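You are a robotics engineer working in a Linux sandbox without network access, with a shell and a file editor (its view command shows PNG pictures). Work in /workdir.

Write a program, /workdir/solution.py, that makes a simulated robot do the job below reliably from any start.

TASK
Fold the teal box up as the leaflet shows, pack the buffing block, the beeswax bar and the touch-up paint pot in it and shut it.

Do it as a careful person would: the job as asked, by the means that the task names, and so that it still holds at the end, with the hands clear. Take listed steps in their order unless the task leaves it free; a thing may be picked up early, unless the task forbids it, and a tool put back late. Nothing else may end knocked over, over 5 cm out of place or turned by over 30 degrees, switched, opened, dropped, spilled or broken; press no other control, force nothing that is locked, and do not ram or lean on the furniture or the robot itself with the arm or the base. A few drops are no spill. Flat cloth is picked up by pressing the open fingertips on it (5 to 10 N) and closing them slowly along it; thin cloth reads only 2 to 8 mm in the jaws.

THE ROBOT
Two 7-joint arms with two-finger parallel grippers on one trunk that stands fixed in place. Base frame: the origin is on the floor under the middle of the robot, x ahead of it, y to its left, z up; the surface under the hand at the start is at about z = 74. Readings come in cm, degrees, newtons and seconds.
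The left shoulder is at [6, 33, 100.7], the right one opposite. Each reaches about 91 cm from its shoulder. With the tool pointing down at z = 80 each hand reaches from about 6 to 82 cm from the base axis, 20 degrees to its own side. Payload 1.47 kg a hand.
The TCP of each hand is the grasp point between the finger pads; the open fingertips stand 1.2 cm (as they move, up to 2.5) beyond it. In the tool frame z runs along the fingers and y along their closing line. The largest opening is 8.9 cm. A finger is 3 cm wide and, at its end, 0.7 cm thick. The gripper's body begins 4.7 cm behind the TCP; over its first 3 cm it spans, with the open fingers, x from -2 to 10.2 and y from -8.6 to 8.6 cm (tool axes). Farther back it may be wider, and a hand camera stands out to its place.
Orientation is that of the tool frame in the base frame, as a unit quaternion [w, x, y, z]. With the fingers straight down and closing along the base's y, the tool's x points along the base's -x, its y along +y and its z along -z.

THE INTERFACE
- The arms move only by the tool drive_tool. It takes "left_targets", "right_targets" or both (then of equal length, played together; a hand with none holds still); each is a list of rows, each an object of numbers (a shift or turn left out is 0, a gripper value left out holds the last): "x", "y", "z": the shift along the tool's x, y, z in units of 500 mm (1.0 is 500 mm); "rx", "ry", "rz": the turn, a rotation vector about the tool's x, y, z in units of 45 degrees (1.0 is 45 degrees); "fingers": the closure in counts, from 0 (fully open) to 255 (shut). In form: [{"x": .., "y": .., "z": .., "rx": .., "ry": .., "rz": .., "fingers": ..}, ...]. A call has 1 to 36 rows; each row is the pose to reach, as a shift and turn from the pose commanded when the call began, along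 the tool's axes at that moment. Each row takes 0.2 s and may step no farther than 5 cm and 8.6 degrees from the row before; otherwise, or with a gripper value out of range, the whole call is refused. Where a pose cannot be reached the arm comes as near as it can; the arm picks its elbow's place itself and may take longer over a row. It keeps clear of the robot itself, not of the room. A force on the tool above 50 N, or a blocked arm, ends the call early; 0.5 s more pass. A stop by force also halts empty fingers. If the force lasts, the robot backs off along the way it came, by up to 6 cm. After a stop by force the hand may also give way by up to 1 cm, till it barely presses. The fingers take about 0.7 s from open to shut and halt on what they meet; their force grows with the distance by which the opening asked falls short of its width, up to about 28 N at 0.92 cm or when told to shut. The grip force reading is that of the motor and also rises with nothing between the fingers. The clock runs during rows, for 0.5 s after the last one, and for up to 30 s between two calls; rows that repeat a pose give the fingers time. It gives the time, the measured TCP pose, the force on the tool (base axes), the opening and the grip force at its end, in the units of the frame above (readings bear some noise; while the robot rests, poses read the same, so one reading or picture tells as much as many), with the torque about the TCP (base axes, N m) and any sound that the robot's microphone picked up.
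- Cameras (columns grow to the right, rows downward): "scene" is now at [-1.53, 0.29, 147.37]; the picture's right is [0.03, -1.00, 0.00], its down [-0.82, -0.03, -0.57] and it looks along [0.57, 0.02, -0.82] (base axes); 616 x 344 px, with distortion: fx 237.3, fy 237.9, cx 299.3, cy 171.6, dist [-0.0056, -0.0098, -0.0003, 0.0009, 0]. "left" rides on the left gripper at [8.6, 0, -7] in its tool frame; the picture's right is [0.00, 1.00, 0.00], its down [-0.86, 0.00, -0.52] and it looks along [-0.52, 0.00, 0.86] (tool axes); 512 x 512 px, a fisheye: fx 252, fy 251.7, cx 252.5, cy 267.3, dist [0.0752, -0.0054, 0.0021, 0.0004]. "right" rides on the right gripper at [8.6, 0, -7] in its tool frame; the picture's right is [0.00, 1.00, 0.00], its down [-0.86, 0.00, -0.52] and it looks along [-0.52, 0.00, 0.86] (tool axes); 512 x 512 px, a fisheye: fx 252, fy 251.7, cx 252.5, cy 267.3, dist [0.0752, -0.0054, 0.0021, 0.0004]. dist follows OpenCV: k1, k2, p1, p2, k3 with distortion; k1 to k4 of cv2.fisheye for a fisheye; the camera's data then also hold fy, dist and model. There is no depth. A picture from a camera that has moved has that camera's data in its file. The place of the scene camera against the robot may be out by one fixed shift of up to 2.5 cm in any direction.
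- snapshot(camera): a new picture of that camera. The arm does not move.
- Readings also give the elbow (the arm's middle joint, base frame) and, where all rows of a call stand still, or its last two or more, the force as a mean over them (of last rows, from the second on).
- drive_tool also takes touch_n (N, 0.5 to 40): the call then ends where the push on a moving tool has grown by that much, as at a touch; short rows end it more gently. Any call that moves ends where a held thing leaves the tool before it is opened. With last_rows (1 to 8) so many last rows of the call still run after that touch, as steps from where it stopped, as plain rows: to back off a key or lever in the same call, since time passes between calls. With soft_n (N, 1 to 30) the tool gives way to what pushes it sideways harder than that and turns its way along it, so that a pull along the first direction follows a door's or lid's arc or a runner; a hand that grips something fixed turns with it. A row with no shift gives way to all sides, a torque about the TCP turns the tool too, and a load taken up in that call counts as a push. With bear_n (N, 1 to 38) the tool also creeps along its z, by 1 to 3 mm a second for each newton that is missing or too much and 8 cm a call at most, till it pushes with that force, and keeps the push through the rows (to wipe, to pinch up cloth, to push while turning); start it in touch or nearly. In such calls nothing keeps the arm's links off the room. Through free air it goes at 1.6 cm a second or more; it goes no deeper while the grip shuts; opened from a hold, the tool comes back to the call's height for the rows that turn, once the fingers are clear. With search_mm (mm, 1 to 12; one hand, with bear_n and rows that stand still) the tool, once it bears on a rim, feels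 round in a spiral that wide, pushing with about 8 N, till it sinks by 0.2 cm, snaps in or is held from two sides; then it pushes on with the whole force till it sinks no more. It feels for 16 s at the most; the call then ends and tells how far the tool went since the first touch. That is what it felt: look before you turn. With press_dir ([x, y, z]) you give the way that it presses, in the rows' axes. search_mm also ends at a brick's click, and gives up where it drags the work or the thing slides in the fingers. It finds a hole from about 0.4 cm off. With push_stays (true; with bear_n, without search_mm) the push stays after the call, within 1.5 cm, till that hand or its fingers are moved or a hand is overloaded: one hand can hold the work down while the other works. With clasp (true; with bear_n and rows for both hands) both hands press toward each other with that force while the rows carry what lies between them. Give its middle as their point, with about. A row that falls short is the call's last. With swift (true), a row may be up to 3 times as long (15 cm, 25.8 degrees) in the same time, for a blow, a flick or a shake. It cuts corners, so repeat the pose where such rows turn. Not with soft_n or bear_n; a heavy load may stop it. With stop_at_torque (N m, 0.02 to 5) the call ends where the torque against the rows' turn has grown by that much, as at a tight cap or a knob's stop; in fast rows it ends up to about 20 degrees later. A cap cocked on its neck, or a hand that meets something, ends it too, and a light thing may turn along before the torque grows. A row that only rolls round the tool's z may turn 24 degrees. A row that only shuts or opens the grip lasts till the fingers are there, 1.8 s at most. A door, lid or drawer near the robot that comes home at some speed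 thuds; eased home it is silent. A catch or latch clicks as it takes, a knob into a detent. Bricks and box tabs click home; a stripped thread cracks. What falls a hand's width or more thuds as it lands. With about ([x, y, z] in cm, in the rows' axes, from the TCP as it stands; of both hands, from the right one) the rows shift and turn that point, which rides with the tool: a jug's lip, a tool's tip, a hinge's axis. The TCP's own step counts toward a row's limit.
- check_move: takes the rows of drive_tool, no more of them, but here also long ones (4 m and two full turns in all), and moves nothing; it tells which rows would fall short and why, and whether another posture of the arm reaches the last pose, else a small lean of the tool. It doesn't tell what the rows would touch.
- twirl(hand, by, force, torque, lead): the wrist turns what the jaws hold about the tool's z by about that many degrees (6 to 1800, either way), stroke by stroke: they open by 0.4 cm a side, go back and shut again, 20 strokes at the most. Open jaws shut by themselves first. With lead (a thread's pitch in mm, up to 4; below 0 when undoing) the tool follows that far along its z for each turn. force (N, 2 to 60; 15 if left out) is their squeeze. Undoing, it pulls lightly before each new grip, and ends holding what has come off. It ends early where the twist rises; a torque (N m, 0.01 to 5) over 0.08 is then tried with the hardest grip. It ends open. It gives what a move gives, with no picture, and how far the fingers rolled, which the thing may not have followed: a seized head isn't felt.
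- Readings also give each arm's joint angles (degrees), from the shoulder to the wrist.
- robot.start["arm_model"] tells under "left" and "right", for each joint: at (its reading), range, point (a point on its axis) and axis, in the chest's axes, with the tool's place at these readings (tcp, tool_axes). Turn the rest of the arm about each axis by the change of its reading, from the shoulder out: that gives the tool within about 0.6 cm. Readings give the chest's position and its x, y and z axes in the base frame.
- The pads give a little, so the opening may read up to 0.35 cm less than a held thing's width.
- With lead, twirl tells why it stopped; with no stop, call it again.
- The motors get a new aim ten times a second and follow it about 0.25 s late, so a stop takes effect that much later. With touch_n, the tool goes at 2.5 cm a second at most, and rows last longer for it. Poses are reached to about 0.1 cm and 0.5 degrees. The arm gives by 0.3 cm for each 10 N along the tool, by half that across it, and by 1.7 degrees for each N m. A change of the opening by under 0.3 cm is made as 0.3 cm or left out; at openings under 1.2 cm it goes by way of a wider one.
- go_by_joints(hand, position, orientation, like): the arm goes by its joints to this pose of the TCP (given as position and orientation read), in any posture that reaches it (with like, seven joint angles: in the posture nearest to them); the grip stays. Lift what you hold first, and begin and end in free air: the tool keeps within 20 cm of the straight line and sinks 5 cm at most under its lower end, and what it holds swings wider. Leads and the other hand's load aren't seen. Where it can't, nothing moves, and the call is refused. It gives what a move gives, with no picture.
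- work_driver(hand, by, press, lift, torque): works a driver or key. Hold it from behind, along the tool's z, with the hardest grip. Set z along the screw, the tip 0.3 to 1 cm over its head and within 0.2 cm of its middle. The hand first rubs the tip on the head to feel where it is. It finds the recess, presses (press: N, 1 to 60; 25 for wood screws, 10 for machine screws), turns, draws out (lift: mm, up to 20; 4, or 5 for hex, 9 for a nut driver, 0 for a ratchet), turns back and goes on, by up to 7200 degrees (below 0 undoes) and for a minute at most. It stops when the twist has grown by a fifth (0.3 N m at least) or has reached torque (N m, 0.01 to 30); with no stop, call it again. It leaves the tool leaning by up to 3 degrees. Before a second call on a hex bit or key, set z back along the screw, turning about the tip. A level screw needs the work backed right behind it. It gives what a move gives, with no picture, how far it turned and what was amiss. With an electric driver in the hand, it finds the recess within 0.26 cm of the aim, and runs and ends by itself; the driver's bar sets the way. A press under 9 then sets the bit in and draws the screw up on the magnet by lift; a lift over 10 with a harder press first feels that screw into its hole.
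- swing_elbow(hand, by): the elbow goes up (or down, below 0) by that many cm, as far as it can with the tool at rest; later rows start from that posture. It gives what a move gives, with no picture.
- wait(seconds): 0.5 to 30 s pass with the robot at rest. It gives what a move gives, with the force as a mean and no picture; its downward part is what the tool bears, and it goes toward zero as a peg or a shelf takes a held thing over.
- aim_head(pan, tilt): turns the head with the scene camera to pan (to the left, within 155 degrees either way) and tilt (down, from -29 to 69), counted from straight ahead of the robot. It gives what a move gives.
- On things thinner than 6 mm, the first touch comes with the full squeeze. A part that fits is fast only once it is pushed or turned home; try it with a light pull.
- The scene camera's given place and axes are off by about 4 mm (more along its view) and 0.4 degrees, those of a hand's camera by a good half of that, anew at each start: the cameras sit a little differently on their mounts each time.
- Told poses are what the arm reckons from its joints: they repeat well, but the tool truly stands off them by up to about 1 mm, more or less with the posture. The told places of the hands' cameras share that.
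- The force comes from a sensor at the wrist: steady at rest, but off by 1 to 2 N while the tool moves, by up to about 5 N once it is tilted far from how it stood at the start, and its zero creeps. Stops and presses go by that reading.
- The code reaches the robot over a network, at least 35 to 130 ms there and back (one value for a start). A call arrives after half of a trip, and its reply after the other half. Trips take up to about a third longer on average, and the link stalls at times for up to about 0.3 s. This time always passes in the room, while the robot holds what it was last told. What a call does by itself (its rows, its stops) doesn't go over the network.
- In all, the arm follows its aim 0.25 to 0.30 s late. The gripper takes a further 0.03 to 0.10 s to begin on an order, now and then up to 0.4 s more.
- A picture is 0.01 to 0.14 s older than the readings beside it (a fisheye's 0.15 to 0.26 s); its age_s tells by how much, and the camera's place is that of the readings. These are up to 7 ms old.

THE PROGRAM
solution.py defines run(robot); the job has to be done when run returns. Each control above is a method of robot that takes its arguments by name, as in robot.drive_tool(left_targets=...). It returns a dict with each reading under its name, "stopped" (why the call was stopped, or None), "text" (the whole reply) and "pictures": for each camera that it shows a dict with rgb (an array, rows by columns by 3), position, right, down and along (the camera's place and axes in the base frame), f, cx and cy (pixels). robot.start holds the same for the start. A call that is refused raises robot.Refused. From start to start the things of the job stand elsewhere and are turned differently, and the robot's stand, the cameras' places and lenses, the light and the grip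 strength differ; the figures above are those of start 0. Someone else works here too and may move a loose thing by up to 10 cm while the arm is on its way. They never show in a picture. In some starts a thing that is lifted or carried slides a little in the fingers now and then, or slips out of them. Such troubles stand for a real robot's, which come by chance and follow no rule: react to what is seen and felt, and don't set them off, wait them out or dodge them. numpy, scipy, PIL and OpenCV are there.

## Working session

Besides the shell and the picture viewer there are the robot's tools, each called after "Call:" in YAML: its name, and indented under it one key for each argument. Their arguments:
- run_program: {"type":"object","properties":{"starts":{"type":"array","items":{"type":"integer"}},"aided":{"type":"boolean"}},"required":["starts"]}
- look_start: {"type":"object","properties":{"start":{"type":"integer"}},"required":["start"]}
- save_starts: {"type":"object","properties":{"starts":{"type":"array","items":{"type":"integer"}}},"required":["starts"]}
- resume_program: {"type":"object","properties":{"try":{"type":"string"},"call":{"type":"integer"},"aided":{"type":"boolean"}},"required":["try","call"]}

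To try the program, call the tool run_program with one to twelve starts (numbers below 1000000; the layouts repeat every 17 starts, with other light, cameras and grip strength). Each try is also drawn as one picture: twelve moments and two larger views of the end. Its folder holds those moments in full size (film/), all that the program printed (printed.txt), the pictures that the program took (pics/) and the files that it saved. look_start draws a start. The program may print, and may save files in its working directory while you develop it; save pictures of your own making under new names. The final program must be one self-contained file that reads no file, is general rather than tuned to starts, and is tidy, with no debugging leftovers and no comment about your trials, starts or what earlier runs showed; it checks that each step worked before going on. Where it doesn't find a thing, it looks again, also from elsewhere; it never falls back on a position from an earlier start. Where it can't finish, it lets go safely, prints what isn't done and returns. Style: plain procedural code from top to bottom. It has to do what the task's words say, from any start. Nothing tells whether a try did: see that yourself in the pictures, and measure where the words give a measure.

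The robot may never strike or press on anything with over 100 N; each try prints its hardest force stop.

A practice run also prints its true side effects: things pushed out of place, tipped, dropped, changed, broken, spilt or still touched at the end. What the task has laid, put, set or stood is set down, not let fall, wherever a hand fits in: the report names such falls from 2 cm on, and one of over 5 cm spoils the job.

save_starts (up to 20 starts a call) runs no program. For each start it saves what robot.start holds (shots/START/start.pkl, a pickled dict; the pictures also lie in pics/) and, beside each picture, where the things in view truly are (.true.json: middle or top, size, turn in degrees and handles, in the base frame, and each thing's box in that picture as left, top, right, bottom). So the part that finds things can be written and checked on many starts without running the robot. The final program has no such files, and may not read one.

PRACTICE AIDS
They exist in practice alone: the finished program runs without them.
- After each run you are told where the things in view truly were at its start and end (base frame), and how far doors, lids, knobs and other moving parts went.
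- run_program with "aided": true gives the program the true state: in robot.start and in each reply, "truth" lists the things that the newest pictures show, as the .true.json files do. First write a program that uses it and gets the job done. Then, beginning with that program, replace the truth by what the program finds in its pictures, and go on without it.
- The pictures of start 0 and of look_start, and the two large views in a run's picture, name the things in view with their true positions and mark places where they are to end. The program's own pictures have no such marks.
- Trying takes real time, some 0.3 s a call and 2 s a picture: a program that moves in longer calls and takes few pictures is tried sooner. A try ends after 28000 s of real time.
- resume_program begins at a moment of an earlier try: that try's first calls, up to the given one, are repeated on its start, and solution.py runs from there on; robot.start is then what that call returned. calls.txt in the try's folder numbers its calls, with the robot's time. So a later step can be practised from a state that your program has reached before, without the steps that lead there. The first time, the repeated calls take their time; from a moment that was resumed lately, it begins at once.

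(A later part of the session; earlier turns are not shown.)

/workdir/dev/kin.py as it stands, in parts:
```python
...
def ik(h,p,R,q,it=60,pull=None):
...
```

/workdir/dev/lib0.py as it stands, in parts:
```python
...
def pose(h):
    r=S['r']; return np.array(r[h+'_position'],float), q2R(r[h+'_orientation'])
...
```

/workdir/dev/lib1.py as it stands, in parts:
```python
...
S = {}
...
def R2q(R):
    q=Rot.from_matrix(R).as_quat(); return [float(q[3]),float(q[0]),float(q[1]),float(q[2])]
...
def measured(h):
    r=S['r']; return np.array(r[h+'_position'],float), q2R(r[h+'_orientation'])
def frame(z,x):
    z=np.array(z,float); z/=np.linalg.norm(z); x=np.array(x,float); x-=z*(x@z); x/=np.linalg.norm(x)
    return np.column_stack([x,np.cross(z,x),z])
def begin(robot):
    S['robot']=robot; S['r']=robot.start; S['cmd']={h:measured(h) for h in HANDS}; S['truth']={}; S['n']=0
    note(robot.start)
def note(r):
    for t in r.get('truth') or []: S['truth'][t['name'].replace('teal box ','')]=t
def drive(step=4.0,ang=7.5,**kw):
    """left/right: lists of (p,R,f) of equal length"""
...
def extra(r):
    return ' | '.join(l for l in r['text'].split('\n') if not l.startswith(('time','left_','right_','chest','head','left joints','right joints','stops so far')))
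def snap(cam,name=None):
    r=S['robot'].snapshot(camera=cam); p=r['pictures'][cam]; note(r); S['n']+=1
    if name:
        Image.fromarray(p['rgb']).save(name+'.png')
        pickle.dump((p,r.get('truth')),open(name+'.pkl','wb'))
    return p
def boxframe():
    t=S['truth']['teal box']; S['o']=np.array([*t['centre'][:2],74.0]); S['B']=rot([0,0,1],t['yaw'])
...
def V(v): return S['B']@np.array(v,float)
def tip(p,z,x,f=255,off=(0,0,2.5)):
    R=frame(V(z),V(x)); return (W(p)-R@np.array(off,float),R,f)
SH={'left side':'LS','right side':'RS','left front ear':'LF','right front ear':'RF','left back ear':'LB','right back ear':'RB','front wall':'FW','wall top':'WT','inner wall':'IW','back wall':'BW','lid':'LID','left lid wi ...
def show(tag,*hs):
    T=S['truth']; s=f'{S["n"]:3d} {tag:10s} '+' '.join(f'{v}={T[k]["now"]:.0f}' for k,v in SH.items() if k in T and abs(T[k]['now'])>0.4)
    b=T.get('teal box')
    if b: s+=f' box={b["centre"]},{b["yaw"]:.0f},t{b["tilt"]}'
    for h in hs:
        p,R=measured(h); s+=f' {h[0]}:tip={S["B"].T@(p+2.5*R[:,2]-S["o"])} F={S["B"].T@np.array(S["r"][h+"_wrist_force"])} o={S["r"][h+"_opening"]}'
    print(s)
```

```bash
cd /workdir; cat >> dev/lib1.py <<'EOF'
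def nominal(h,p,R,j3=0,j7=0):
    s=1 if h=='right' else -1
    w=p-R[:,2]*24.7
    a=np.degrees(np.arctan2(w[1]+33*s,w[0]-6))*s
    best=None
    for q7 in (j7,j7+100,j7-100):
        q0=np.array([a-j3,20,j3,110,0,45,q7])
        q,e=ik(h,p,R,q0,pull=lambda q:np.array([0,0,(j3-q[2])*.5,0,0,0,0]))
        c=e*1e4+abs(q[2]-j3)+abs(q[4])*.3+abs(q[6]-j7)*.1
        if best is None or c<best[0]: best=(c,q)
    return best[1]
def joints(h,pose,j3=0,j7=0):
    p,R=pose[:2]; q=nominal(h,p,R,j3,j7)
    r=S['r']=S['robot'].go_by_joints(hand=h,position=[float(v) for v in p],orientation=R2q(R),like=[float(v) for v in q]); note(r); S['n']+=1
    S['cmd'][h]=(p,R) if not r['stopped'] else measured(h)
    if extra(r): print('   !',S['n'],extra(r))
    print('   q',h,np.round(q),r[h+'_joint angles'])
EOF
cat > dev/mk.sh <<'EOF'
#!/bin/bash
cd /workdir; cat dev/kin.py dev/lib1.py "$@" > solution.py
EOF
chmod +x dev/mk.sh
cat > dev/last.sh <<'EOF'
#!/bin/bash
cd /workdir; d=$(ls -d runs/*/ | sort -V | tail -1); echo $d; cat ${d}printed.txt
EOF
chmod +x dev/last.sh
cat > dev/e.py <<'EOF'
def run(robot):
    begin(robot); boxframe()
    D=[0,0,-1]; HL=[0.45,0,-1]
    joints('left',tip([-8,0,15],HL,[0,1,0]))
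    joints('right',tip([18,0,15],D,[1,0,0]))
    drive(left=[tip([-4,0,1.5],HL,[0,1,0])], right=[tip([16,0,1.5],D,[1,0,0])])
    drive(right=[tip([16,0,-0.5],D,[1,0,0])],touch_n=2,step=0.2); show('table','right')
    drive(right=[tip([16,0,1],D,[1,0,0])])
    drive(left=[tip([-4,0,-0.5],HL,[0,1,0])],touch_n=10,step=0.2); show('hold','left')
    for z in (0.3,0.2,0.1,0.05,0):
        drive(right=[tip([15.5,0,z],D,[1,0,0])]); show('low','right')
    drive(right=[tip([15.5,0,0.08],D,[1,0,0])]); show('low','right')
    drive(right=[tip([14,0,0.08],D,[1,0,0])],touch_n=3,step=0.1); show('edge','left','right')
    snap('scene','s0'); snap('right','r0'); snap('left','l0')
    p,R=measured('right'); x0=(S['B'].T@(p-S['o']))[0]
    for a in (3,6,10,15,20,30,40,50,60,70,80,90):
        t=np.radians(a)
        drive(right=[tip([x0-0.1-4.8*(1-np.cos(t)),0,0.08+4.6*np.sin(t)*(1 if a<45 else 0.7)],D,[1,0,0])]); show(f'a{a}','right')
    snap('scene','s1'); snap('right','r1'); snap('left','l1')
    drive(right=[tip([17,0,4],D,[1,0,0])]); show('back','right')
EOF
dev/mk.sh dev/e.py
```

```text
(no output)
```

Call:
run_program:
  starts: [10]
  aided: true

```text
start 10: the program ran to its end; ended at 38 s after 32 calls; force stops 0; side effects: care box is still touched; picture: runs/005_start10/film.png
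truly, at the start (base frame, cm): teal box middle [42.3, 11.4, 74.1], turned -94.0 degrees; buffing block middle [59.4, -12.2, 75.9], turned 97.0 degrees; teal box inside top [42.5, 11.4, 74.3], turned -94.0 degrees; beeswax bar middle [51.5, -13.9, 75.9], turned 108.0 degrees; touch-up paint pot middle [43.7, -15.5, 76.1], turned 102.0 degrees; teal box left back ear middle [52.8, 21.8, 74.1], turned to 0.0 degrees (shut 90.0, open 0.0); teal box left side middle [43.1, 22.4, 74.1], turned to 0.0 degrees (shut 90.0, open 0.0); teal box back wall middle [52.1, 10.7, 74.1], turned to -0.0 degrees (shut 90.0, open 0.0); teal box left lid wing middle [62.4, 20.1, 74.1], turned to 0.0 degrees (shut 90.0, open 0.0); teal box left front ear middle [33.1, 23.1, 74.1], turned to -0.0 degrees (shut 90.0, open 0.0); teal box lid middle [61.4, 10.1, 74.1], turned to 0.0 degrees (shut 90.0, open 0.0); teal box front wall middle [32.5, 12.1, 74.1], turned to -0.0 degrees (shut 90.0, open 0.0); small goods board middle [51.5, -13.9, 74.4], turned 102.0 degrees; teal box wall top middle [29.8, 12.2, 74.1], turned to -0.0 degrees (shut 90.0, open 0.0); teal box right back ear middle [51.3, -0.3, 74.1], turned to 0.0 degrees (shut 90.0, open 0.0); teal box right side middle [41.6, 0.4, 74.1], turned to 0.0 degrees (shut 90.0, open 0.0)
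truly, at the end (base frame, cm): teal box middle [42.4, 11.5, 74.1], turned -94.0 degrees; buffing block middle [59.4, -12.2, 75.9], turned 97.0 degrees; teal box inside top [42.6, 11.5, 74.3], turned -94.0 degrees; beeswax bar middle [51.5, -13.9, 75.9], turned 108.0 degrees; touch-up paint pot middle [43.7, -15.5, 76.1], turned 102.0 degrees; teal box left side middle [43.1, 22.5, 74.2], turned to 0.0 degrees (shut 90.0, open 0.0); teal box right side middle [41.7, 0.4, 74.1], turned to 0.0 degrees (shut 90.0, open 0.0); teal box front wall middle [32.6, 12.1, 74.1], turned to 0.0 degrees (shut 90.0, open 0.0); teal box back wall middle [52.2, 10.8, 74.1], turned to 0.0 degrees (shut 90.0, open 0.0); teal box left back ear middle [52.9, 21.9, 74.2], turned to 0.0 degrees (shut 90.0, open 0.0); teal box left front ear middle [33.1, 23.2, 74.2], turned to -0.0 degrees (shut 90.0, open 0.0); teal box right front ear middle [31.7, 1.1, 74.2], turned to 0.0 degrees (shut 90.0, open 0.0); teal box right back ear middle [51.4, -0.2, 74.2], turned to 0.0 degrees (shut 90.0, open 0.0); teal box wall top middle [29.8, 12.3, 74.2], turned to -0.0 degrees (shut 90.0, open 0.0); small goods board middle [51.5, -13.9, 74.4], turned 102.0 degrees; teal box inner wall middle [27.2, 12.5, 74.2], turned to -0.0 degrees (shut 90.0, open 0.0)
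truly, parts that move: teal box left back ear turns from 90 (shut) to 0 (open) degrees: 0 at the start, 0 to 0 on the way, 0 at the end; teal box left side turns from 90 (shut) to 0 (open) degrees: 0 at the start, 0 to 0 on the way, 0 at the end; teal box back wall turns from 90 (shut) to 0 (open) degrees: -0 at the start, -0 to -0 on the way, 0 at the end; teal box left lid wing turns from 90 (shut) to 0 (open) degrees: 0 at the start, 0 to 0 on the way, 0 at the end; teal box left front ear turns from 90 (shut) to 0 (open) degrees: -0 at the start, -0 to -0 on the way, -0 at the end; teal box lid turns from 90 (shut) to 0 (open) degrees: 0 at the start, 0 to 0 on the way, 0 at the end; teal box front wall turns from 90 (shut) to 0 (open) degrees: -0 at the start, -0 to -0 on the way, 0 at the end; teal box wall top turns from 90 (shut) to 0 (open) degrees: -0 at the start, -0 to -0 on the way, -0 at the end
 0.5 ] o=0.0
   ! 6 stopped in row 9 (left hand): the force on the tool changed by as much as was asked; the commanded pose now lies on the row's line, as far along as the tool got
  6 hold        box=[42.4, 11.4, 74.1],-94,t0 l:tip=[-4.05 -0.05  0.38] F=[ 0.28 -1.18  3.3 ] o=0.0
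  7 low         box=[42.4, 11.4, 74.1],-94,t0 r:tip=[15.59 -0.04  0.33] F=[ 0.11 -0.19  0.1 ] o=0.0
  8 low         box=[42.4, 11.4, 74.1],-94,t0 r:tip=[15.61 -0.09  0.17] F=[ 0.21 -0.19  0.1 ] o=0.0
  9 low         box=[42.4, 11.4, 74.1],-94,t0 r:tip=[15.59 -0.07  0.09] F=[ 0.01 -0.2  -0.1 ] o=0.0
 10 low         box=[42.4, 11.4, 74.1],-94,t0 r:tip=[15.6  -0.09 -0.01] F=[-0.09 -0.21  0.2 ] o=0.0
 11 low         box=[42.4, 11.4, 74.1],-94,t0 r:tip=[15.59 -0.09  0.  ] F=[ 0.01 -0.1   0.  ] o=0.0
 12 low         box=[42.4, 11.4, 74.1],-94,t0 r:tip=[15.6  -0.09  0.  ] F=[ 0.02 -0.3   0.1 ] o=0.0
   ! 13 stopped in row 11 (right hand): the force on the tool changed by as much as was asked; the commanded pose now lies on the row's line, as far along as the tool got
 13 edge        box=[42.4, 11.5, 74.1],-94,t0 l:tip=[-4.08 -0.06  0.4 ] F=[ 0.21 -0.19  2.  ] o=0.0 r:tip=[14.82 -0.11  0.03] F=[-0.08 -0.31 -0.1 ] o=0.0
 17 a3          box=[42.4, 11.5, 74.1],-94,t0 r:tip=[14.78  0.08  0.37] F=[ 0.31 -0.18 -0.1 ] o=0.0
 18 a6          box=[42.4, 11.5, 74.1],-94,t0 r:tip=[14.78  0.08  0.56] F=[-0.09 -0.11 -0.2 ] o=0.0
 19 a10         box=[42.4, 11.5, 74.1],-94,t0 r:tip=[14.67  0.03  0.88] F=[ 0.01 -0.2  -0.2 ] o=0.0
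 20 a15         box=[42.4, 11.5, 74.1],-94,t0 r:tip=[14.58  0.01  1.32] F=[ 0.   0.  -0.2] o=0.0
 21 a20         box=[42.4, 11.5, 74.1],-94,t0 r:tip=[14.45  0.08  1.69] F=[ 0.01 -0.2   0.  ] o=0.0
 22 a30         box=[42.4, 11.5, 74.1],-94,t0 r:tip=[14.07  0.05  2.4 ] F=[ 0.02 -0.3  -0.1 ] o=0.0
 23 a40         box=[42.4, 11.5, 74.1],-94,t0 r:tip=[13.62  0.09  3.07] F=[ 0.21 -0.19 -0.2 ] o=0.0
 24 a50         box=[42.4, 11.5, 74.1],-94,t0 r:tip=[13.02  0.02  2.57] F=[ 0.11 -0.09  0.2 ] o=0.0
 25 a60         box=[42.4, 11.5, 74.1],-94,t0 r:tip=[12.39  0.08  2.92] F=[ 0.11 -0.19 -0.2 ] o=0.0
 26 a70         box=[42.4, 11.5, 74.1],-94,t0 r:tip=[11.6   0.03  3.15] F=[ 0.01 -0.2   0.  ] o=0.0
 27 a80         box=[42.4, 11.5, 74.1],-94,t0 r:tip=[10.78  0.02  3.27] F=[-0.09 -0.11  0.  ] o=0.0
 28 a90         box=[42.4, 11.5, 74.1],-94,t0 r:tip=[ 9.97 -0.01  3.26] F=[ 0.   0.  -0.2] o=0.0
 32 back        box=[42.4, 11.5, 74.1],-94,t0 r:tip=[17.05 -0.01  3.98] F=[ 0.11 -0.09  0.  ] o=0.0
```

```bash
cd /workdir; dev/last.sh | head -22
```

```text
runs/005_start10/
   q left [  7. -12.  -0. 141.  31.  53. -16.] [7.3, -11.9, 0.1, 141.6, 30.9, 52.9, -15.8]
   q right [ 37.  -2.  -0. 128.  -0.  54. 131.] [31.3, -2.3, 5.7, 128.5, 0.2, 53.8, 130.9]
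   ! 4 stopped in row 10 (right hand): the force on the tool changed by as much as was asked; the commanded pose now lies on the row's line, as far along as the tool got
  4 table       box=[42.3, 11.4, 74.1],-94,t0 r:tip=[15.96  0.04 -0.06] F=[ 0.11 -0.09  0.5 ] o=0.0
   ! 6 stopped in row 9 (left hand): the force on the tool changed by as much as was asked; the commanded pose now lies on the row's line, as far along as the tool got
  6 hold        box=[42.4, 11.4, 74.1],-94,t0 l:tip=[-4.05 -0.05  0.38] F=[ 0.28 -1.18  3.3 ] o=0.0
  7 low         box=[42.4, 11.4, 74.1],-94,t0 r:tip=[15.59 -0.04  0.33] F=[ 0.11 -0.19  0.1 ] o=0.0
  8 low         box=[42.4, 11.4, 74.1],-94,t0 r:tip=[15.61 -0.09  0.17] F=[ 0.21 -0.19  0.1 ] o=0.0
  9 low         box=[42.4, 11.4, 74.1],-94,t0 r:tip=[15.59 -0.07  0.09] F=[ 0.01 -0.2  -0.1 ] o=0.0
 10 low         box=[42.4, 11.4, 74.1],-94,t0 r:tip=[15.6  -0.09 -0.01] F=[-0.09 -0.21  0.2 ] o=0.0
 11 low         box=[42.4, 11.4, 74.1],-94,t0 r:tip=[15.59 -0.09  0.  ] F=[ 0.01 -0.1   0.  ] o=0.0
 12 low         box=[42.4, 11.4, 74.1],-94,t0 r:tip=[15.6  -0.09  0.  ] F=[ 0.02 -0.3   0.1 ] o=0.0
   ! 13 stopped in row 11 (right hand): the force on the tool changed by as much as was asked; the commanded pose now lies on the row's line, as far along as the tool got
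 13 edge        box=[42.4, 11.5, 74.1],-94,t0 l:tip=[-4.08 -0.06  0.4 ] F=[ 0.21 -0.19  2.  ] o=0.0 r:tip=[14.82 -0.11  0.03] F=[-0.08 -0.31 -0.1 ] o=0.0
 17 a3          box=[42.4, 11.5, 74.1],-94,t0 r:tip=[14.78  0.08  0.37] F=[ 0.31 -0.18 -0.1 ] o=0.0
 18 a6          box=[42.4, 11.5, 74.1],-94,t0 r:tip=[14.78  0.08  0.56] F=[-0.09 -0.11 -0.2 ] o=0.0
 19 a10         box=[42.4, 11.5, 74.1],-94,t0 r:tip=[14.67  0.03  0.88] F=[ 0.01 -0.2  -0.2 ] o=0.0
 20 a15         box=[42.4, 11.5, 74.1],-94,t0 r:tip=[14.58  0.01  1.32] F=[ 0.   0.  -0.2] o=0.0
 21 a20         box=[42.4, 11.5, 74.1],-94,t0 r:tip=[14.45  0.08  1.69] F=[ 0.01 -0.2   0.  ] o=0.0
 22 a30         box=[42.4, 11.5, 74.1],-94,t0 r:tip=[14.07  0.05  2.4 ] F=[ 0.02 -0.3  -0.1 ] o=0.0
 23 a40         box=[42.4, 11.5, 74.1],-94,t0 r:tip=[13.62  0.09  3.07] F=[ 0.21 -0.19 -0.2 ] o=0.0
```

```bash
cd /workdir; python3 - <<'EOF'
s=open('dev/lib1.py').read()
s=s.replace("S = {}\n","S = {}\ndef print(*a):\n    with open('log.txt','a') as f: f.write(' '.join(str(x) for x in a)+'\\n')\n",1)
s=s.replace("if not l.startswith((","if 'as much as was asked' not in l and not l.startswith((")
s=s.replace("""    if b: s+=f' box={b["centre"]},{b["yaw"]:.0f},t{b["tilt"]}'""","""    if b:
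        d=S['B'].T@(np.array(b['centre'])-S['o'])
        s+=f' box={d[0]:.1f},{d[1]:.1f},{d[2]:.1f},{b["yaw"]:.0f},t{b["tilt"]}'""")
open('dev/lib1.py','w').write(s)
EOF
sed -i 's/cat ${d}printed.txt/cat ${d}log.txt ${d}printed.txt/' dev/last.sh
cat >> dev/lib1.py <<'EOF'
def here(h): return (*S['cmd'][h],None)
def shifted(h,d): return (S['cmd'][h][0]+V(d),S['cmd'][h][1],None)
def tooldir(h,v): return [float(x) for x in S['cmd'][h][1].T@V(v)]
EOF
cat > dev/e.py <<'EOF'
def run(robot):
    begin(robot); boxframe()
    D=[0,0,-1]; HL=[0.45,0,-1]
    joints('left',tip([-8,0,15],HL,[0,1,0]))
    joints('right',tip([18,0,15],D,[1,0,0]))
    drive(left=[tip([-4,0,1.5],HL,[0,1,0])], right=[tip([16,0,1.5],D,[1,0,0])])
    drive(left=[tip([-4,0,-0.5],HL,[0,1,0])],touch_n=3,step=0.2); show('hold','left')
    drive(left=[here('left')]*4,bear_n=20,press_dir=tooldir('left',D),push_stays=True); show('hold','left')
    drive(right=[tip([15.5,0,0.05],D,[1,0,0])]); show('low','right')
    drive(right=[tip([14,0,0.05],D,[1,0,0])],touch_n=3,step=0.1); show('edge','left','right')
    for k in range(10):
        drive(right=[shifted('right',[0,0,0.3])],step=0.06,bear_n=6,press_dir=tooldir('right',[-1,0,0]),push_stays=True); show('lift','left','right')
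        if S['truth']['right side']['now']<1 and k>1: break
    snap('scene','s1'); snap('right','r1'); snap('left','l1')
    drive(right=[tip([17,0,4],D,[1,0,0])]); show('back','right')
EOF
dev/mk.sh dev/e.py
```

```text
(no output)
```

Call:
run_program:
  starts: [10]
  aided: true

```text
start 10: the program ran to its end; ended at 37 s after 21 calls; force stops 0; side effects: care box is still touched; picture: runs/006_start10/film.png
truly, at the start (base frame, cm): teal box middle [42.3, 11.4, 74.1], turned -94.0 degrees; buffing block middle [59.4, -12.2, 75.9], turned 97.0 degrees; teal box inside top [42.5, 11.4, 74.3], turned -94.0 degrees; beeswax bar middle [51.5, -13.9, 75.9], turned 108.0 degrees; touch-up paint pot middle [43.7, -15.5, 76.1], turned 102.0 degrees; teal box left back ear middle [52.8, 21.8, 74.1], turned to 0.0 degrees (shut 90.0, open 0.0); teal box left side middle [43.1, 22.4, 74.1], turned to 0.0 degrees (shut 90.0, open 0.0); teal box back wall middle [52.1, 10.7, 74.1], turned to -0.0 degrees (shut 90.0, open 0.0); teal box left lid wing middle [62.4, 20.1, 74.1], turned to 0.0 degrees (shut 90.0, open 0.0); teal box left front ear middle [33.1, 23.1, 74.1], turned to -0.0 degrees (shut 90.0, open 0.0); teal box lid middle [61.4, 10.1, 74.1], turned to 0.0 degrees (shut 90.0, open 0.0); teal box front wall middle [32.5, 12.1, 74.1], turned to -0.0 degrees (shut 90.0, open 0.0); small goods board middle [51.5, -13.9, 74.4], turned 102.0 degrees; teal box wall top middle [29.8, 12.2, 74.1], turned to -0.0 degrees (shut 90.0, open 0.0); teal box right back ear middle [51.3, -0.3, 74.1], turned to 0.0 degrees (shut 90.0, open 0.0); teal box right side middle [41.6, 0.4, 74.1], turned to 0.0 degrees (shut 90.0, open 0.0)
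truly, at the end (base frame, cm): teal box middle [42.4, 11.4, 74.1], turned -94.0 degrees; buffing block middle [59.4, -12.2, 75.9], turned 97.0 degrees; teal box inside top [42.6, 11.4, 74.3], turned -94.0 degrees; beeswax bar middle [51.5, -13.9, 75.9], turned 108.0 degrees; touch-up paint pot middle [43.7, -15.5, 76.1], turned 102.0 degrees; teal box left side middle [43.2, 22.4, 74.1], turned to 0.1 degrees (shut 90.0, open 0.0); teal box right side middle [41.7, 0.3, 74.2], turned to 1.1 degrees (shut 90.0, open 0.0); teal box front wall middle [32.6, 12.0, 74.1], turned to 0.0 degrees (shut 90.0, open 0.0); teal box back wall middle [52.2, 10.7, 74.1], turned to 0.1 degrees (shut 90.0, open 0.0); teal box left back ear middle [52.9, 21.7, 74.1], turned to 0.0 degrees (shut 90.0, open 0.0); teal box left front ear middle [33.2, 23.1, 74.2], turned to 0.0 degrees (shut 90.0, open 0.0); teal box right front ear middle [31.7, 1.0, 74.2], turned to -0.0 degrees (shut 90.0, open 0.0); teal box right back ear middle [51.4, -0.3, 74.2], turned to 0.0 degrees (shut 90.0, open 0.0); teal box wall top middle [29.9, 12.2, 74.2], turned to -0.0 degrees (shut 90.0, open 0.0); small goods board middle [51.5, -13.9, 74.4], turned 102.0 degrees; teal box inner wall middle [27.2, 12.4, 74.2], turned to -0.0 degrees (shut 90.0, open 0.0)
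truly, parts that move: teal box left back ear turns from 90 (shut) to 0 (open) degrees: 0 at the start, 0 to 0 on the way, 0 at the end; teal box left side turns from 90 (shut) to 0 (open) degrees: 0 at the start, 0 to 0.1 on the way, 0.1 at the end; teal box back wall turns from 90 (shut) to 0 (open) degrees: -0 at the start, -0 to 0.1 on the way, 0.1 at the end; teal box left lid wing turns from 90 (shut) to 0 (open) degrees: 0 at the start, 0 to 0 on the way, 0 at the end; teal box left front ear turns from 90 (shut) to 0 (open) degrees: -0 at the start, -0 to -0 on the way, 0 at the end; teal box lid turns from 90 (shut) to 0 (open) degrees: 0 at the start, 0 to 0 on the way, -0 at the end; teal box front wall turns from 90 (shut) to 0 (open) degrees: -0 at the start, -0 to -0 on the way, 0 at the end; teal box wall top turns from 90 (shut) to 0 (open) degrees: -0 at the start, -0 to -0 on the way, -0 at the end
```

```bash
cd /workdir; dev/last.sh
```

```text
runs/006_start10/
   q left [  7. -12.  -0. 141.  31.  53. -16.] [7.5, -11.9, -0.2, 141.4, 30.7, 53.3, -16.0]
   q right [ 37.  -2.  -0. 128.  -0.  54. 131.] [30.9, -2.1, 6.1, 128.2, 0.2, 54.2, 130.6]
  4 hold        box=0.0,0.0,0.1,-94,t0 l:tip=[-4.03 -0.    0.4 ] F=[ 0.73 -0.35  1.8 ] o=0.0
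  5 hold        box=0.0,0.0,0.1,-94,t0 l:tip=[-4.02 -0.02  0.28] F=[-0.57 -7.66 21.2 ] o=0.0
  6 low         box=-0.0,0.1,0.1,-94,t0 r:tip=[15.52 -0.01  0.13] F=[ 0.11 -0.09  0.  ] o=0.0
  7 edge        box=-0.0,0.1,0.1,-94,t0 l:tip=[-4.01  0.01  0.28] F=[-2.02 -6.96 19.3 ] o=0.0 r:tip=[14.87  0.02  0.07] F=[0.6  0.04 0.  ] o=0.0
  8 lift       RS=1 box=-0.0,0.1,0.1,-94,t0 l:tip=[-4.01  0.02  0.28] F=[-2.24 -6.67 19.1 ] o=0.0 r:tip=[14.88 -0.01  0.16] F=[ 5.62 -0.11 -0.5 ] o=0.0
  9 lift       RS=1 box=-0.0,0.1,0.1,-94,t0 l:tip=[-4.02  0.03  0.28] F=[-1.95 -6.45 19.3 ] o=0.0 r:tip=[14.41  0.03  0.7 ] F=[0.3  0.02 0.  ] o=0.0
 10 lift       RS=1 box=-0.0,0.1,0.1,-94,t0 l:tip=[-4.    0.05  0.27] F=[-1.78 -6.04 18.4 ] o=0.0 r:tip=[13.05  0.01  0.99] F=[ 0.11 -0.19 -0.1 ] o=0.0
 11 lift       RS=1 box=-0.0,0.1,0.1,-94,t0 l:tip=[-4.    0.07  0.27] F=[-1.88 -6.05 19.2 ] o=0.0 r:tip=[11.73 -0.    1.32] F=[ 0.02 -0.3  -0.1 ] o=0.0
 12 lift       RS=1 box=-0.0,0.1,0.1,-94,t0 l:tip=[-3.99  0.08  0.27] F=[-1.48 -6.02 18.9 ] o=0.0 r:tip=[10.35  0.03  1.62] F=[ 0.29  0.12 -0.1 ] o=0.0
 13 lift       RS=1 box=-0.0,0.1,0.1,-94,t0 l:tip=[-3.99  0.09  0.27] F=[-1.68 -6.03 19.  ] o=0.0 r:tip=[8.98 0.   1.89] F=[ 0.01 -0.1  -0.5 ] o=0.0
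 14 lift       RS=1 box=-0.0,0.1,0.1,-94,t0 l:tip=[-3.99  0.09  0.28] F=[-0.39 -5.94 20.7 ] o=0.0 r:tip=[ 7.61 -0.01  2.18] F=[ 0.11 -0.09  0.  ] o=0.0
 15 lift       RS=1 box=-0.0,0.1,0.1,-94,t0 l:tip=[-3.99  0.1   0.28] F=[-0.4  -5.74 20.5 ] o=0.0 r:tip=[ 6.25 -0.02  2.52] F=[ 0.03 -0.4   0.  ] o=0.0
 16 lift       RS=1 box=-0.0,0.1,0.1,-94,t0 l:tip=[-3.98  0.11  0.28] F=[-0.41 -5.64 20.3 ] o=0.0 r:tip=[4.91 0.02 2.82] F=[ 0.21 -0.09  0.  ] o=0.0
 17 lift       RS=1 box=-0.0,0.1,0.1,-94,t0 l:tip=[-3.98  0.12  0.28] F=[-0.31 -5.54 20.2 ] o=0.0 r:tip=[3.58 0.   3.12] F=[ 0.13 -0.39  0.2 ] o=0.0
 21 back       RS=1 box=-0.0,0.1,0.1,-94,t0 r:tip=[16.42 -0.02  3.94] F=[-0.11  0.09  0.2 ] o=0.0
```

```bash
cd /workdir; cat > dev/e.py <<'EOF'
def run(robot):
    begin(robot); boxframe()
    D=[0,0,-1]; HL=[0.5,0,-1]
    t=np.tan(np.radians(4))
    def outer(x,z,t=t):
        R=frame(V([-t,0,-1]),V([0,1,0])); s=np.sign(R[:,1]@V([1,0,0]))
        return tip([x,0,z],[-t,0,-1],[0,1,0],0,(0,s*4.44,1.2))
    joints('left',tip([-10,0,15],HL,[-1,0,0]))
    joints('right',outer(16,15))
    drive(left=[tip([-6,0,1.5],HL,[-1,0,0])], right=[outer(22,1.5)])
    drive(right=[outer(25,1)]);
    drive(right=[outer(25,-0.5)],touch_n=2,step=0.2); show('table','right')
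    p,R=measured('right'); print(p-outer(25,0)[0])
    drive(right=[outer(25,1),outer(14.2,1)]);
    drive(left=[tip([-6,0,-0.5],HL,[-1,0,0])],touch_n=3,step=0.2); show('hold','left')
    drive(left=[here('left')]*4,bear_n=20,press_dir=tooldir('left',D),push_stays=True); show('hold','left')
    drive(right=[outer(14.2,-0.5)],touch_n=2,step=0.2); show('table','right')
    p,R=measured('right'); z=(p-outer(14.2,0)[0])[2]; print(z)
    drive(right=[outer(13,z+0.03)],touch_n=3,step=0.1); show('edge','left','right')
    snap('left','l0'); snap('right','r0')
    for k in range(10):
        drive(right=[shifted('right',[0,0,0.3])],step=0.06,bear_n=6,press_dir=tooldir('right',[-1,0,0]),push_stays=True); show('lift','left','right')
        if S['r']['right_wrist_force'][1]>-1: break
    snap('scene','s1'); snap('right','r1'); snap('left','l1')
    drive(right=[shifted('right',[3,0,3])]); show('back','right')
EOF
dev/mk.sh dev/e.py
```

```text
(no output)
```

Call:
run_program:
  starts: [10]
  aided: true

```text
start 10: the program ran to its end; ended at 26 s after 17 calls; force stops 0; side effects: care box is still touched; picture: runs/007_start10/film.png
truly, at the start (base frame, cm): teal box middle [42.3, 11.4, 74.1], turned -94.0 degrees; buffing block middle [59.4, -12.2, 75.9], turned 97.0 degrees; teal box inside top [42.5, 11.4, 74.3], turned -94.0 degrees; beeswax bar middle [51.5, -13.9, 75.9], turned 108.0 degrees; touch-up paint pot middle [43.7, -15.5, 76.1], turned 102.0 degrees; teal box left back ear middle [52.8, 21.8, 74.1], turned to 0.0 degrees (shut 90.0, open 0.0); teal box left side middle [43.1, 22.4, 74.1], turned to 0.0 degrees (shut 90.0, open 0.0); teal box back wall middle [52.1, 10.7, 74.1], turned to -0.0 degrees (shut 90.0,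 open 0.0); teal box left lid wing middle [62.4, 20.1, 74.1], turned to 0.0 degrees (shut 90.0, open 0.0); teal box left front ear middle [33.1, 23.1, 74.1], turned to -0.0 degrees (shut 90.0, open 0.0); teal box lid middle [61.4, 10.1, 74.1], turned to 0.0 degrees (shut 90.0, open 0.0); teal box front wall middle [32.5, 12.1, 74.1], turned to -0.0 degrees (shut 90.0, open 0.0); small goods board middle [51.5, -13.9, 74.4], turned 102.0 degrees; teal box wall top middle [29.8, 12.2, 74.1], turned to -0.0 degrees (shut 90.0, open 0.0); teal box right back ear middle [51.3, -0.3, 74.1], turned to 0.0 degrees (shut 90.0, open 0.0); teal box right side middle [41.6, 0.4, 74.1], turned to 0.0 degrees (shut 90.0, open 0.0)
truly, at the end (base frame, cm): teal box middle [42.4, 11.4, 74.1], turned -94.0 degrees; buffing block middle [59.4, -12.2, 75.9], turned 97.0 degrees; teal box inside top [42.6, 11.4, 74.3], turned -94.0 degrees; beeswax bar middle [51.5, -13.9, 75.9], turned 108.0 degrees; touch-up paint pot middle [43.8, -15.5, 76.1], turned 102.0 degrees; teal box right side middle [41.6, 0.3, 74.2], turned to -0.0 degrees (shut 90.0, open 0.0); teal box left side middle [43.1, 22.4, 74.1], turned to 0.1 degrees (shut 90.0, open 0.0); teal box right front ear middle [31.7, 1.0, 74.2], turned to -0.0 degrees (shut 90.0, open 0.0); teal box left back ear middle [52.9, 21.7, 74.2], turned to 0.1 degrees (shut 90.0, open 0.0); teal box left front ear middle [33.2, 23.1, 74.2], turned to 0.0 degrees (shut 90.0, open 0.0); teal box right back ear middle [51.4, -0.3, 74.2], turned to 0.0 degrees (shut 90.0, open 0.0); teal box front wall middle [32.6, 12.0, 74.2], turned to 0.0 degrees (shut 90.0, open 0.0); teal box back wall middle [52.2, 10.7, 74.1], turned to 0.1 degrees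 (shut 90.0, open 0.0); teal box wall top middle [29.9, 12.2, 74.2], turned to -0.0 degrees (shut 90.0, open 0.0); teal box inner wall middle [27.2, 12.4, 74.2], turned to -0.0 degrees (shut 90.0, open 0.0); small goods board middle [51.5, -13.9, 74.4], turned 102.0 degrees
truly, parts that move: teal box left back ear turns from 90 (shut) to 0 (open) degrees: 0 at the start, 0 to 0.1 on the way, 0.1 at the end; teal box left side turns from 90 (shut) to 0 (open) degrees: 0 at the start, 0 to 0.1 on the way, 0.1 at the end; teal box back wall turns from 90 (shut) to 0 (open) degrees: -0 at the start, -0 to 0.1 on the way, 0.1 at the end; teal box left lid wing turns from 90 (shut) to 0 (open) degrees: 0 at the start, 0 to 0 on the way, 0 at the end; teal box left front ear turns from 90 (shut) to 0 (open) degrees: -0 at the start, -0 to -0 on the way, 0 at the end; teal box lid turns from 90 (shut) to 0 (open) degrees: 0 at the start, 0 to 0 on the way, 0 at the end; teal box front wall turns from 90 (shut) to 0 (open) degrees: -0 at the start, -0 to -0 on the way, 0 at the end; teal box wall top turns from 90 (shut) to 0 (open) degrees: -0 at the start, -0 to -0 on the way, -0 at the end
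```

```bash
cd /workdir; dev/last.sh; cat > dev/mont.py <<'EOF'
import sys,glob,re,numpy as np
from PIL import Image
# usage: mont.py cols size names...   (names in the last run, or paths)
d=sorted(glob.glob('/workdir/runs/*/'),key=lambda s:int(re.search(r'runs/(\d+)',s).group(1)))[-1]
cols,size=int(sys.argv[1]),int(sys.argv[2]); ims=[]
for n in sys.argv[3:]:
    im=Image.open(n if '/' in n else d+n+'.png').convert('RGB')
    if im.width==616: im=im.crop((150,20,470,340))
    a=np.array(im).astype(float); a=255*(a/255)**0.7
    ims.append(Image.fromarray(a.astype(np.uint8)).resize((size,size),Image.LANCZOS))
m=Image.new('RGB',(cols*size,-(-len(ims)//cols)*size))
for i,im in enumerate(ims): m.paste(im,(i%cols*size,i//cols*size))
m.save('/workdir/pics/a.png')
EOF
python3 dev/mont.py 3 600 l0 r0 s1
```

```text
runs/007_start10/
   q left [  3. -11.  -0. 141.  33.  56.  69.] [3.2, -11.4, -0.4, 141.1, 32.6, 55.6, 68.7]
   q right [ 42.   5.  -0. 123.   4.  50.  43.] [36.8, 4.6, 5.0, 123.0, 3.0, 49.5, 44.0]
  5 table       box=0.0,0.0,0.1,-94,t0 r:tip=[20.47  0.01 -0.04] F=[-0.09 -0.21  0.2 ] o=8.88
[0.   0.01 0.94]
  7 hold        box=0.0,0.0,0.1,-94,t0 l:tip=[-6.01 -0.05  0.91] F=[ 1.03 -0.43  1.2 ] o=0.0
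  8 hold        box=-0.0,0.1,0.1,-94,t0 l:tip=[-6.   -0.02  0.83] F=[ 0.27 -8.1  21.9 ] o=0.0
  9 table       box=-0.0,0.1,0.1,-94,t0 r:tip=[ 9.75 -0.18 -0.93] F=[0.  0.  0.2] o=8.88
0.05320439626429163
 10 edge        box=-0.0,0.1,0.1,-94,t0 l:tip=[-6.    0.    0.83] F=[ 0.19 -7.   19.3 ] o=0.0 r:tip=[ 9.66 -0.13 -0.92] F=[-0.02  0.3   0.  ] o=8.88
 13 lift        box=-0.0,0.1,0.1,-94,t0 l:tip=[-6.    0.01  0.83] F=[ 0.56 -6.58 19.1 ] o=0.0 r:tip=[ 8.32 -0.07 -0.6 ] F=[ 0.3   0.02 -0.1 ] o=8.88
 17 back        box=-0.0,0.1,0.1,-94,t0 r:tip=[10.72 -0.15  2.41] F=[0.1  0.01 0.  ] o=8.88
```

View /workdir/pics/a.png

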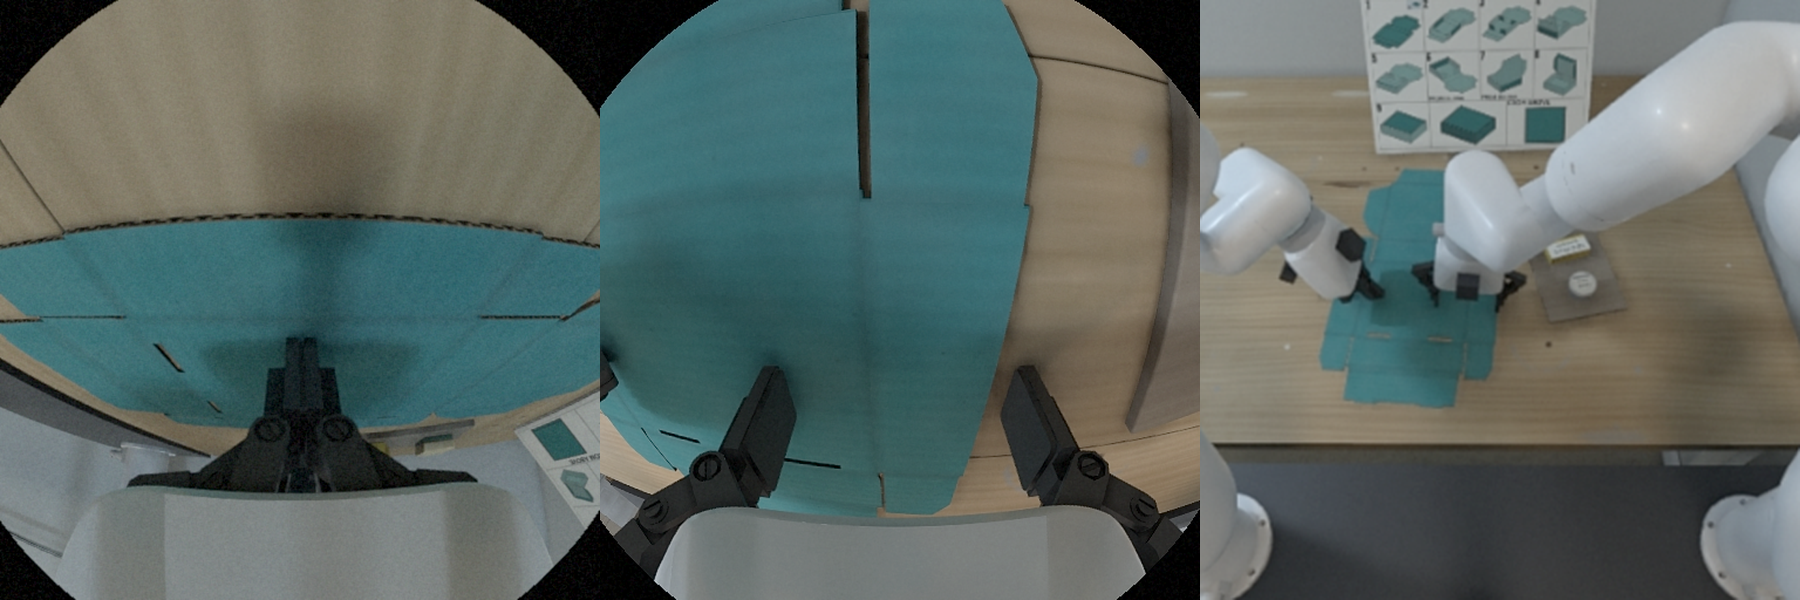

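```bash
cd /workdir; cat > dev/e.py <<'EOF'
def run(robot):
    begin(robot); boxframe()
    D=[0,0,-1]; HL=[0.5,0,-1]
    t=np.tan(np.radians(5))
    def outer(x,z,t=t):
        R=frame(V([-t,0,-1]),V([0,1,0])); s=np.sign(R[:,1]@V([1,0,0]))
        return tip([x,0,z],[-t,0,-1],[0,1,0],0,(0,s*4.44,1.2))
    def pad():
        p,R=measured('right'); return S['B'].T@(p-outer(0,0)[0])
    joints('left',tip([-10,0,15],HL,[-1,0,0]))
    joints('right',outer(16,15))
    drive(left=[tip([-6,0,1.5],HL,[-1,0,0])], right=[outer(14.2,1.5)])
    drive(left=[tip([-6,0,-0.5],HL,[-1,0,0])],touch_n=3,step=0.2); show('hold','left')
    drive(left=[here('left')]*4,bear_n=20,press_dir=tooldir('left',D),push_stays=True); show('hold','left')
    drive(right=[outer(14.2,-0.5)],touch_n=2,step=0.2); show('table','right')
    z=pad()[2]; print(pad())
    drive(right=[outer(14.2,z+0.08)]);print(pad())
    drive(right=[outer(13,z+0.08)],touch_n=4,step=0.1); show('edge','left','right');print(pad())
    snap('right','r0')
    for k in range(10):
        drive(right=[shifted('right',[0,0,0.3])],step=0.06,bear_n=6,press_dir=tooldir('right',[-1,0,0]),push_stays=True); show('lift','left','right');print(pad())
        if S['r']['right_wrist_force'][1]>-1: break
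    snap('scene','s1'); snap('right','r1')
    drive(right=[shifted('right',[3,0,0])]); show('back','right')
EOF
dev/mk.sh dev/e.py
```

```text
(no output)
```

Call:
run_program:
  starts: [10]
  aided: true

```text
start 10: the program ran to its end; ended at 24 s after 13 calls; force stops 0; side effects: care box is still touched; picture: runs/008_start10/film.png
truly, at the start (base frame, cm): teal box middle [42.3, 11.4, 74.1], turned -94.0 degrees; buffing block middle [59.4, -12.2, 75.9], turned 97.0 degrees; teal box inside top [42.5, 11.4, 74.3], turned -94.0 degrees; beeswax bar middle [51.5, -13.9, 75.9], turned 108.0 degrees; touch-up paint pot middle [43.7, -15.5, 76.1], turned 102.0 degrees; teal box left back ear middle [52.8, 21.8, 74.1], turned to 0.0 degrees (shut 90.0, open 0.0); teal box left side middle [43.1, 22.4, 74.1], turned to 0.0 degrees (shut 90.0, open 0.0); teal box back wall middle [52.1, 10.7, 74.1], turned to -0.0 degrees (shut 90.0, open 0.0); teal box left lid wing middle [62.4, 20.1, 74.1], turned to 0.0 degrees (shut 90.0, open 0.0); teal box left front ear middle [33.1, 23.1, 74.1], turned to -0.0 degrees (shut 90.0, open 0.0); teal box lid middle [61.4, 10.1, 74.1], turned to 0.0 degrees (shut 90.0, open 0.0); teal box front wall middle [32.5, 12.1, 74.1], turned to -0.0 degrees (shut 90.0, open 0.0); small goods board middle [51.5, -13.9, 74.4], turned 102.0 degrees; teal box wall top middle [29.8, 12.2, 74.1], turned to -0.0 degrees (shut 90.0, open 0.0); teal box right back ear middle [51.3, -0.3, 74.1], turned to 0.0 degrees (shut 90.0, open 0.0); teal box right side middle [41.6, 0.4, 74.1], turned to 0.0 degrees (shut 90.0, open 0.0)
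truly, at the end (base frame, cm): teal box middle [42.4, 11.4, 74.1], turned -94.0 degrees; buffing block middle [59.4, -12.2, 75.9], turned 97.0 degrees; teal box inside top [42.6, 11.4, 74.3], turned -94.0 degrees; beeswax bar middle [51.5, -13.9, 75.9], turned 108.0 degrees; touch-up paint pot middle [43.7, -15.5, 76.1], turned 102.0 degrees; teal box right side middle [41.6, 0.3, 74.2], turned to -0.0 degrees (shut 90.0, open 0.0); teal box left side middle [43.1, 22.4, 74.1], turned to 0.1 degrees (shut 90.0, open 0.0); teal box right front ear middle [31.7, 1.0, 74.2], turned to 0.0 degrees (shut 90.0, open 0.0); teal box right back ear middle [51.4, -0.3, 74.2], turned to 0.1 degrees (shut 90.0, open 0.0); teal box left back ear middle [52.9, 21.7, 74.1], turned to 0.1 degrees (shut 90.0, open 0.0); teal box left front ear middle [33.2, 23.1, 74.2], turned to 0.0 degrees (shut 90.0, open 0.0); teal box back wall middle [52.2, 10.7, 74.1], turned to 0.1 degrees (shut 90.0, open 0.0); teal box front wall middle [32.6, 12.1, 74.2], turned to 0.0 degrees (shut 90.0, open 0.0); teal box wall top middle [29.9, 12.2, 74.2], turned to -0.0 degrees (shut 90.0, open 0.0); teal box inner wall middle [27.2, 12.4, 74.2], turned to -0.0 degrees (shut 90.0, open 0.0); small goods board middle [51.5, -13.9, 74.4], turned 102.0 degrees
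truly, parts that move: teal box left back ear turns from 90 (shut) to 0 (open) degrees: 0 at the start, 0 to 0.1 on the way, 0.1 at the end; teal box left side turns from 90 (shut) to 0 (open) degrees: 0 at the start, 0 to 0.1 on the way, 0.1 at the end; teal box back wall turns from 90 (shut) to 0 (open) degrees: -0 at the start, -0 to 0.1 on the way, 0.1 at the end; teal box left lid wing turns from 90 (shut) to 0 (open) degrees: 0 at the start, 0 to 0 on the way, 0 at the end; teal box left front ear turns from 90 (shut) to 0 (open) degrees: -0 at the start, -0 to -0 on the way, 0 at the end; teal box lid turns from 90 (shut) to 0 (open) degrees: 0 at the start, 0 to 0 on the way, 0 at the end; teal box front wall turns from 90 (shut) to 0 (open) degrees: -0 at the start, -0 to -0 on the way, 0 at the end; teal box wall top turns from 90 (shut) to 0 (open) degrees: -0 at the start, -0 to -0 on the way, -0 at the end
```

```bash
cd /workdir; dev/last.sh
```

```text
runs/008_start10/
   q left [  3. -11.  -0. 141.  33.  56.  69.] [3.2, -11.4, -0.4, 141.1, 32.6, 55.6, 68.7]
   q right [ 41.   4.  -0. 124.   5.  49.  42.] [35.6, 4.1, 6.0, 123.7, 3.8, 48.7, 43.0]
  4 hold        box=0.0,0.0,0.1,-94,t0 l:tip=[-6.05  0.03  0.9 ] F=[ 0.92 -0.24  1.2 ] o=0.0
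  5 hold        box=0.0,0.0,0.1,-94,t0 l:tip=[-6.04  0.02  0.86] F=[ 0.23 -7.6  21.  ] o=0.0
  6 table       box=-0.0,0.1,0.1,-94,t0 r:tip=[ 9.71 -0.07 -0.86] F=[0.  0.  0.1] o=8.88
[14.25 -0.07  0.05]
[14.13  0.    0.1 ]
  8 edge        box=-0.0,0.1,0.1,-94,t0 l:tip=[-6.03  0.06  0.86] F=[ 0.29 -7.   20.7 ] o=0.0 r:tip=[ 8.75  0.02 -0.63] F=[-0.28  1.08  1.5 ] o=8.91
[13.29  0.02  0.28]
 10 lift        box=-0.0,0.1,0.1,-94,t0 l:tip=[-6.04  0.06  0.86] F=[ 0.47 -6.68 20.4 ] o=0.0 r:tip=[ 8.05  0.03 -0.48] F=[-0.08 -0.31 -0.1 ] o=8.88
[12.59  0.04  0.43]
 13 back        box=-0.0,0.1,0.1,-94,t0 r:tip=[10.65  0.05 -0.5 ] F=[ 0.2   0.01 -0.1 ] o=8.88
```

```bash
cd /workdir; cat >> dev/lib1.py <<'EOF'
def ang(n): return S['truth'][{v:k for k,v in SH.items()}[n]]['now']
def tp(h):
    p,R=measured(h); return S['B'].T@(p+2.5*R[:,2]-S['o'])
def force(h): return S['B'].T@np.array(S['r'][h+'_wrist_force'])
EOF
cat > dev/e.py <<'EOF'
def run(robot):
    begin(robot); boxframe()
    D=[0,0,-1]; HL=[0.5,0,-1]
    joints('left',tip([-10,0,15],HL,[-1,0,0]))
    joints('right',tip([16,0,15],D,[1,0,0]))
    drive(left=[tip([-6,0,1.5],HL,[-1,0,0])])
    drive(left=[tip([-6,0,-0.5],HL,[-1,0,0])],touch_n=3,step=0.2)
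    drive(left=[here('left')]*4,bear_n=25,press_dir=tooldir('left',D),push_stays=True); show('hold','left')
    for name,z,x,w,push in [('side',D,[1,0,0],1.5,0.15),('side',D,[1,0,0],1.5,0.3),('back',D,[0,1,0],0.7,0.15),('back',D,[0,1,0],0.7,0.3),('corner',D,[1,0.47,0],1.65,0.2)]:
        print(name,push)
        T=lambda a,b:tip([a+w,0,b],z,x)
        drive(right=[T(14.2,3),T(14.2,0.6)])
        drive(right=[T(14.2,-0.5)],touch_n=2,step=0.2); z0=tp('right')[2]
        drive(right=[T(14.2,z0+0.06)]); print('  z0',z0,tp('right'),force('right'))
        drive(right=[T(13,z0+0.06)],touch_n=4,step=0.1); x0=tp('right')[0]-w; print('  edge',tp('right'),force('right'))
        for a in (0,1,2,4,6,9,12,16,20,25):
            t=np.radians(a)
            drive(right=[T(x0-push-4.8*(1-np.cos(t)),z0+0.06+4.8*np.sin(t))]); print('  ',a,ang('RS'),tp('right'),force('right'))
            if a>1 and force('right')[0]<0.5: break
        drive(right=[shifted('right',[2,0,0]),T(15,4)]); print('  rest',ang('RS'))
        drive(right=[T(11,4),T(11,0.25)])
        drive(right=[T(11,3)]); print('  flat',ang('RS'))
EOF
dev/mk.sh dev/e.py
```

```text
(no output)
```

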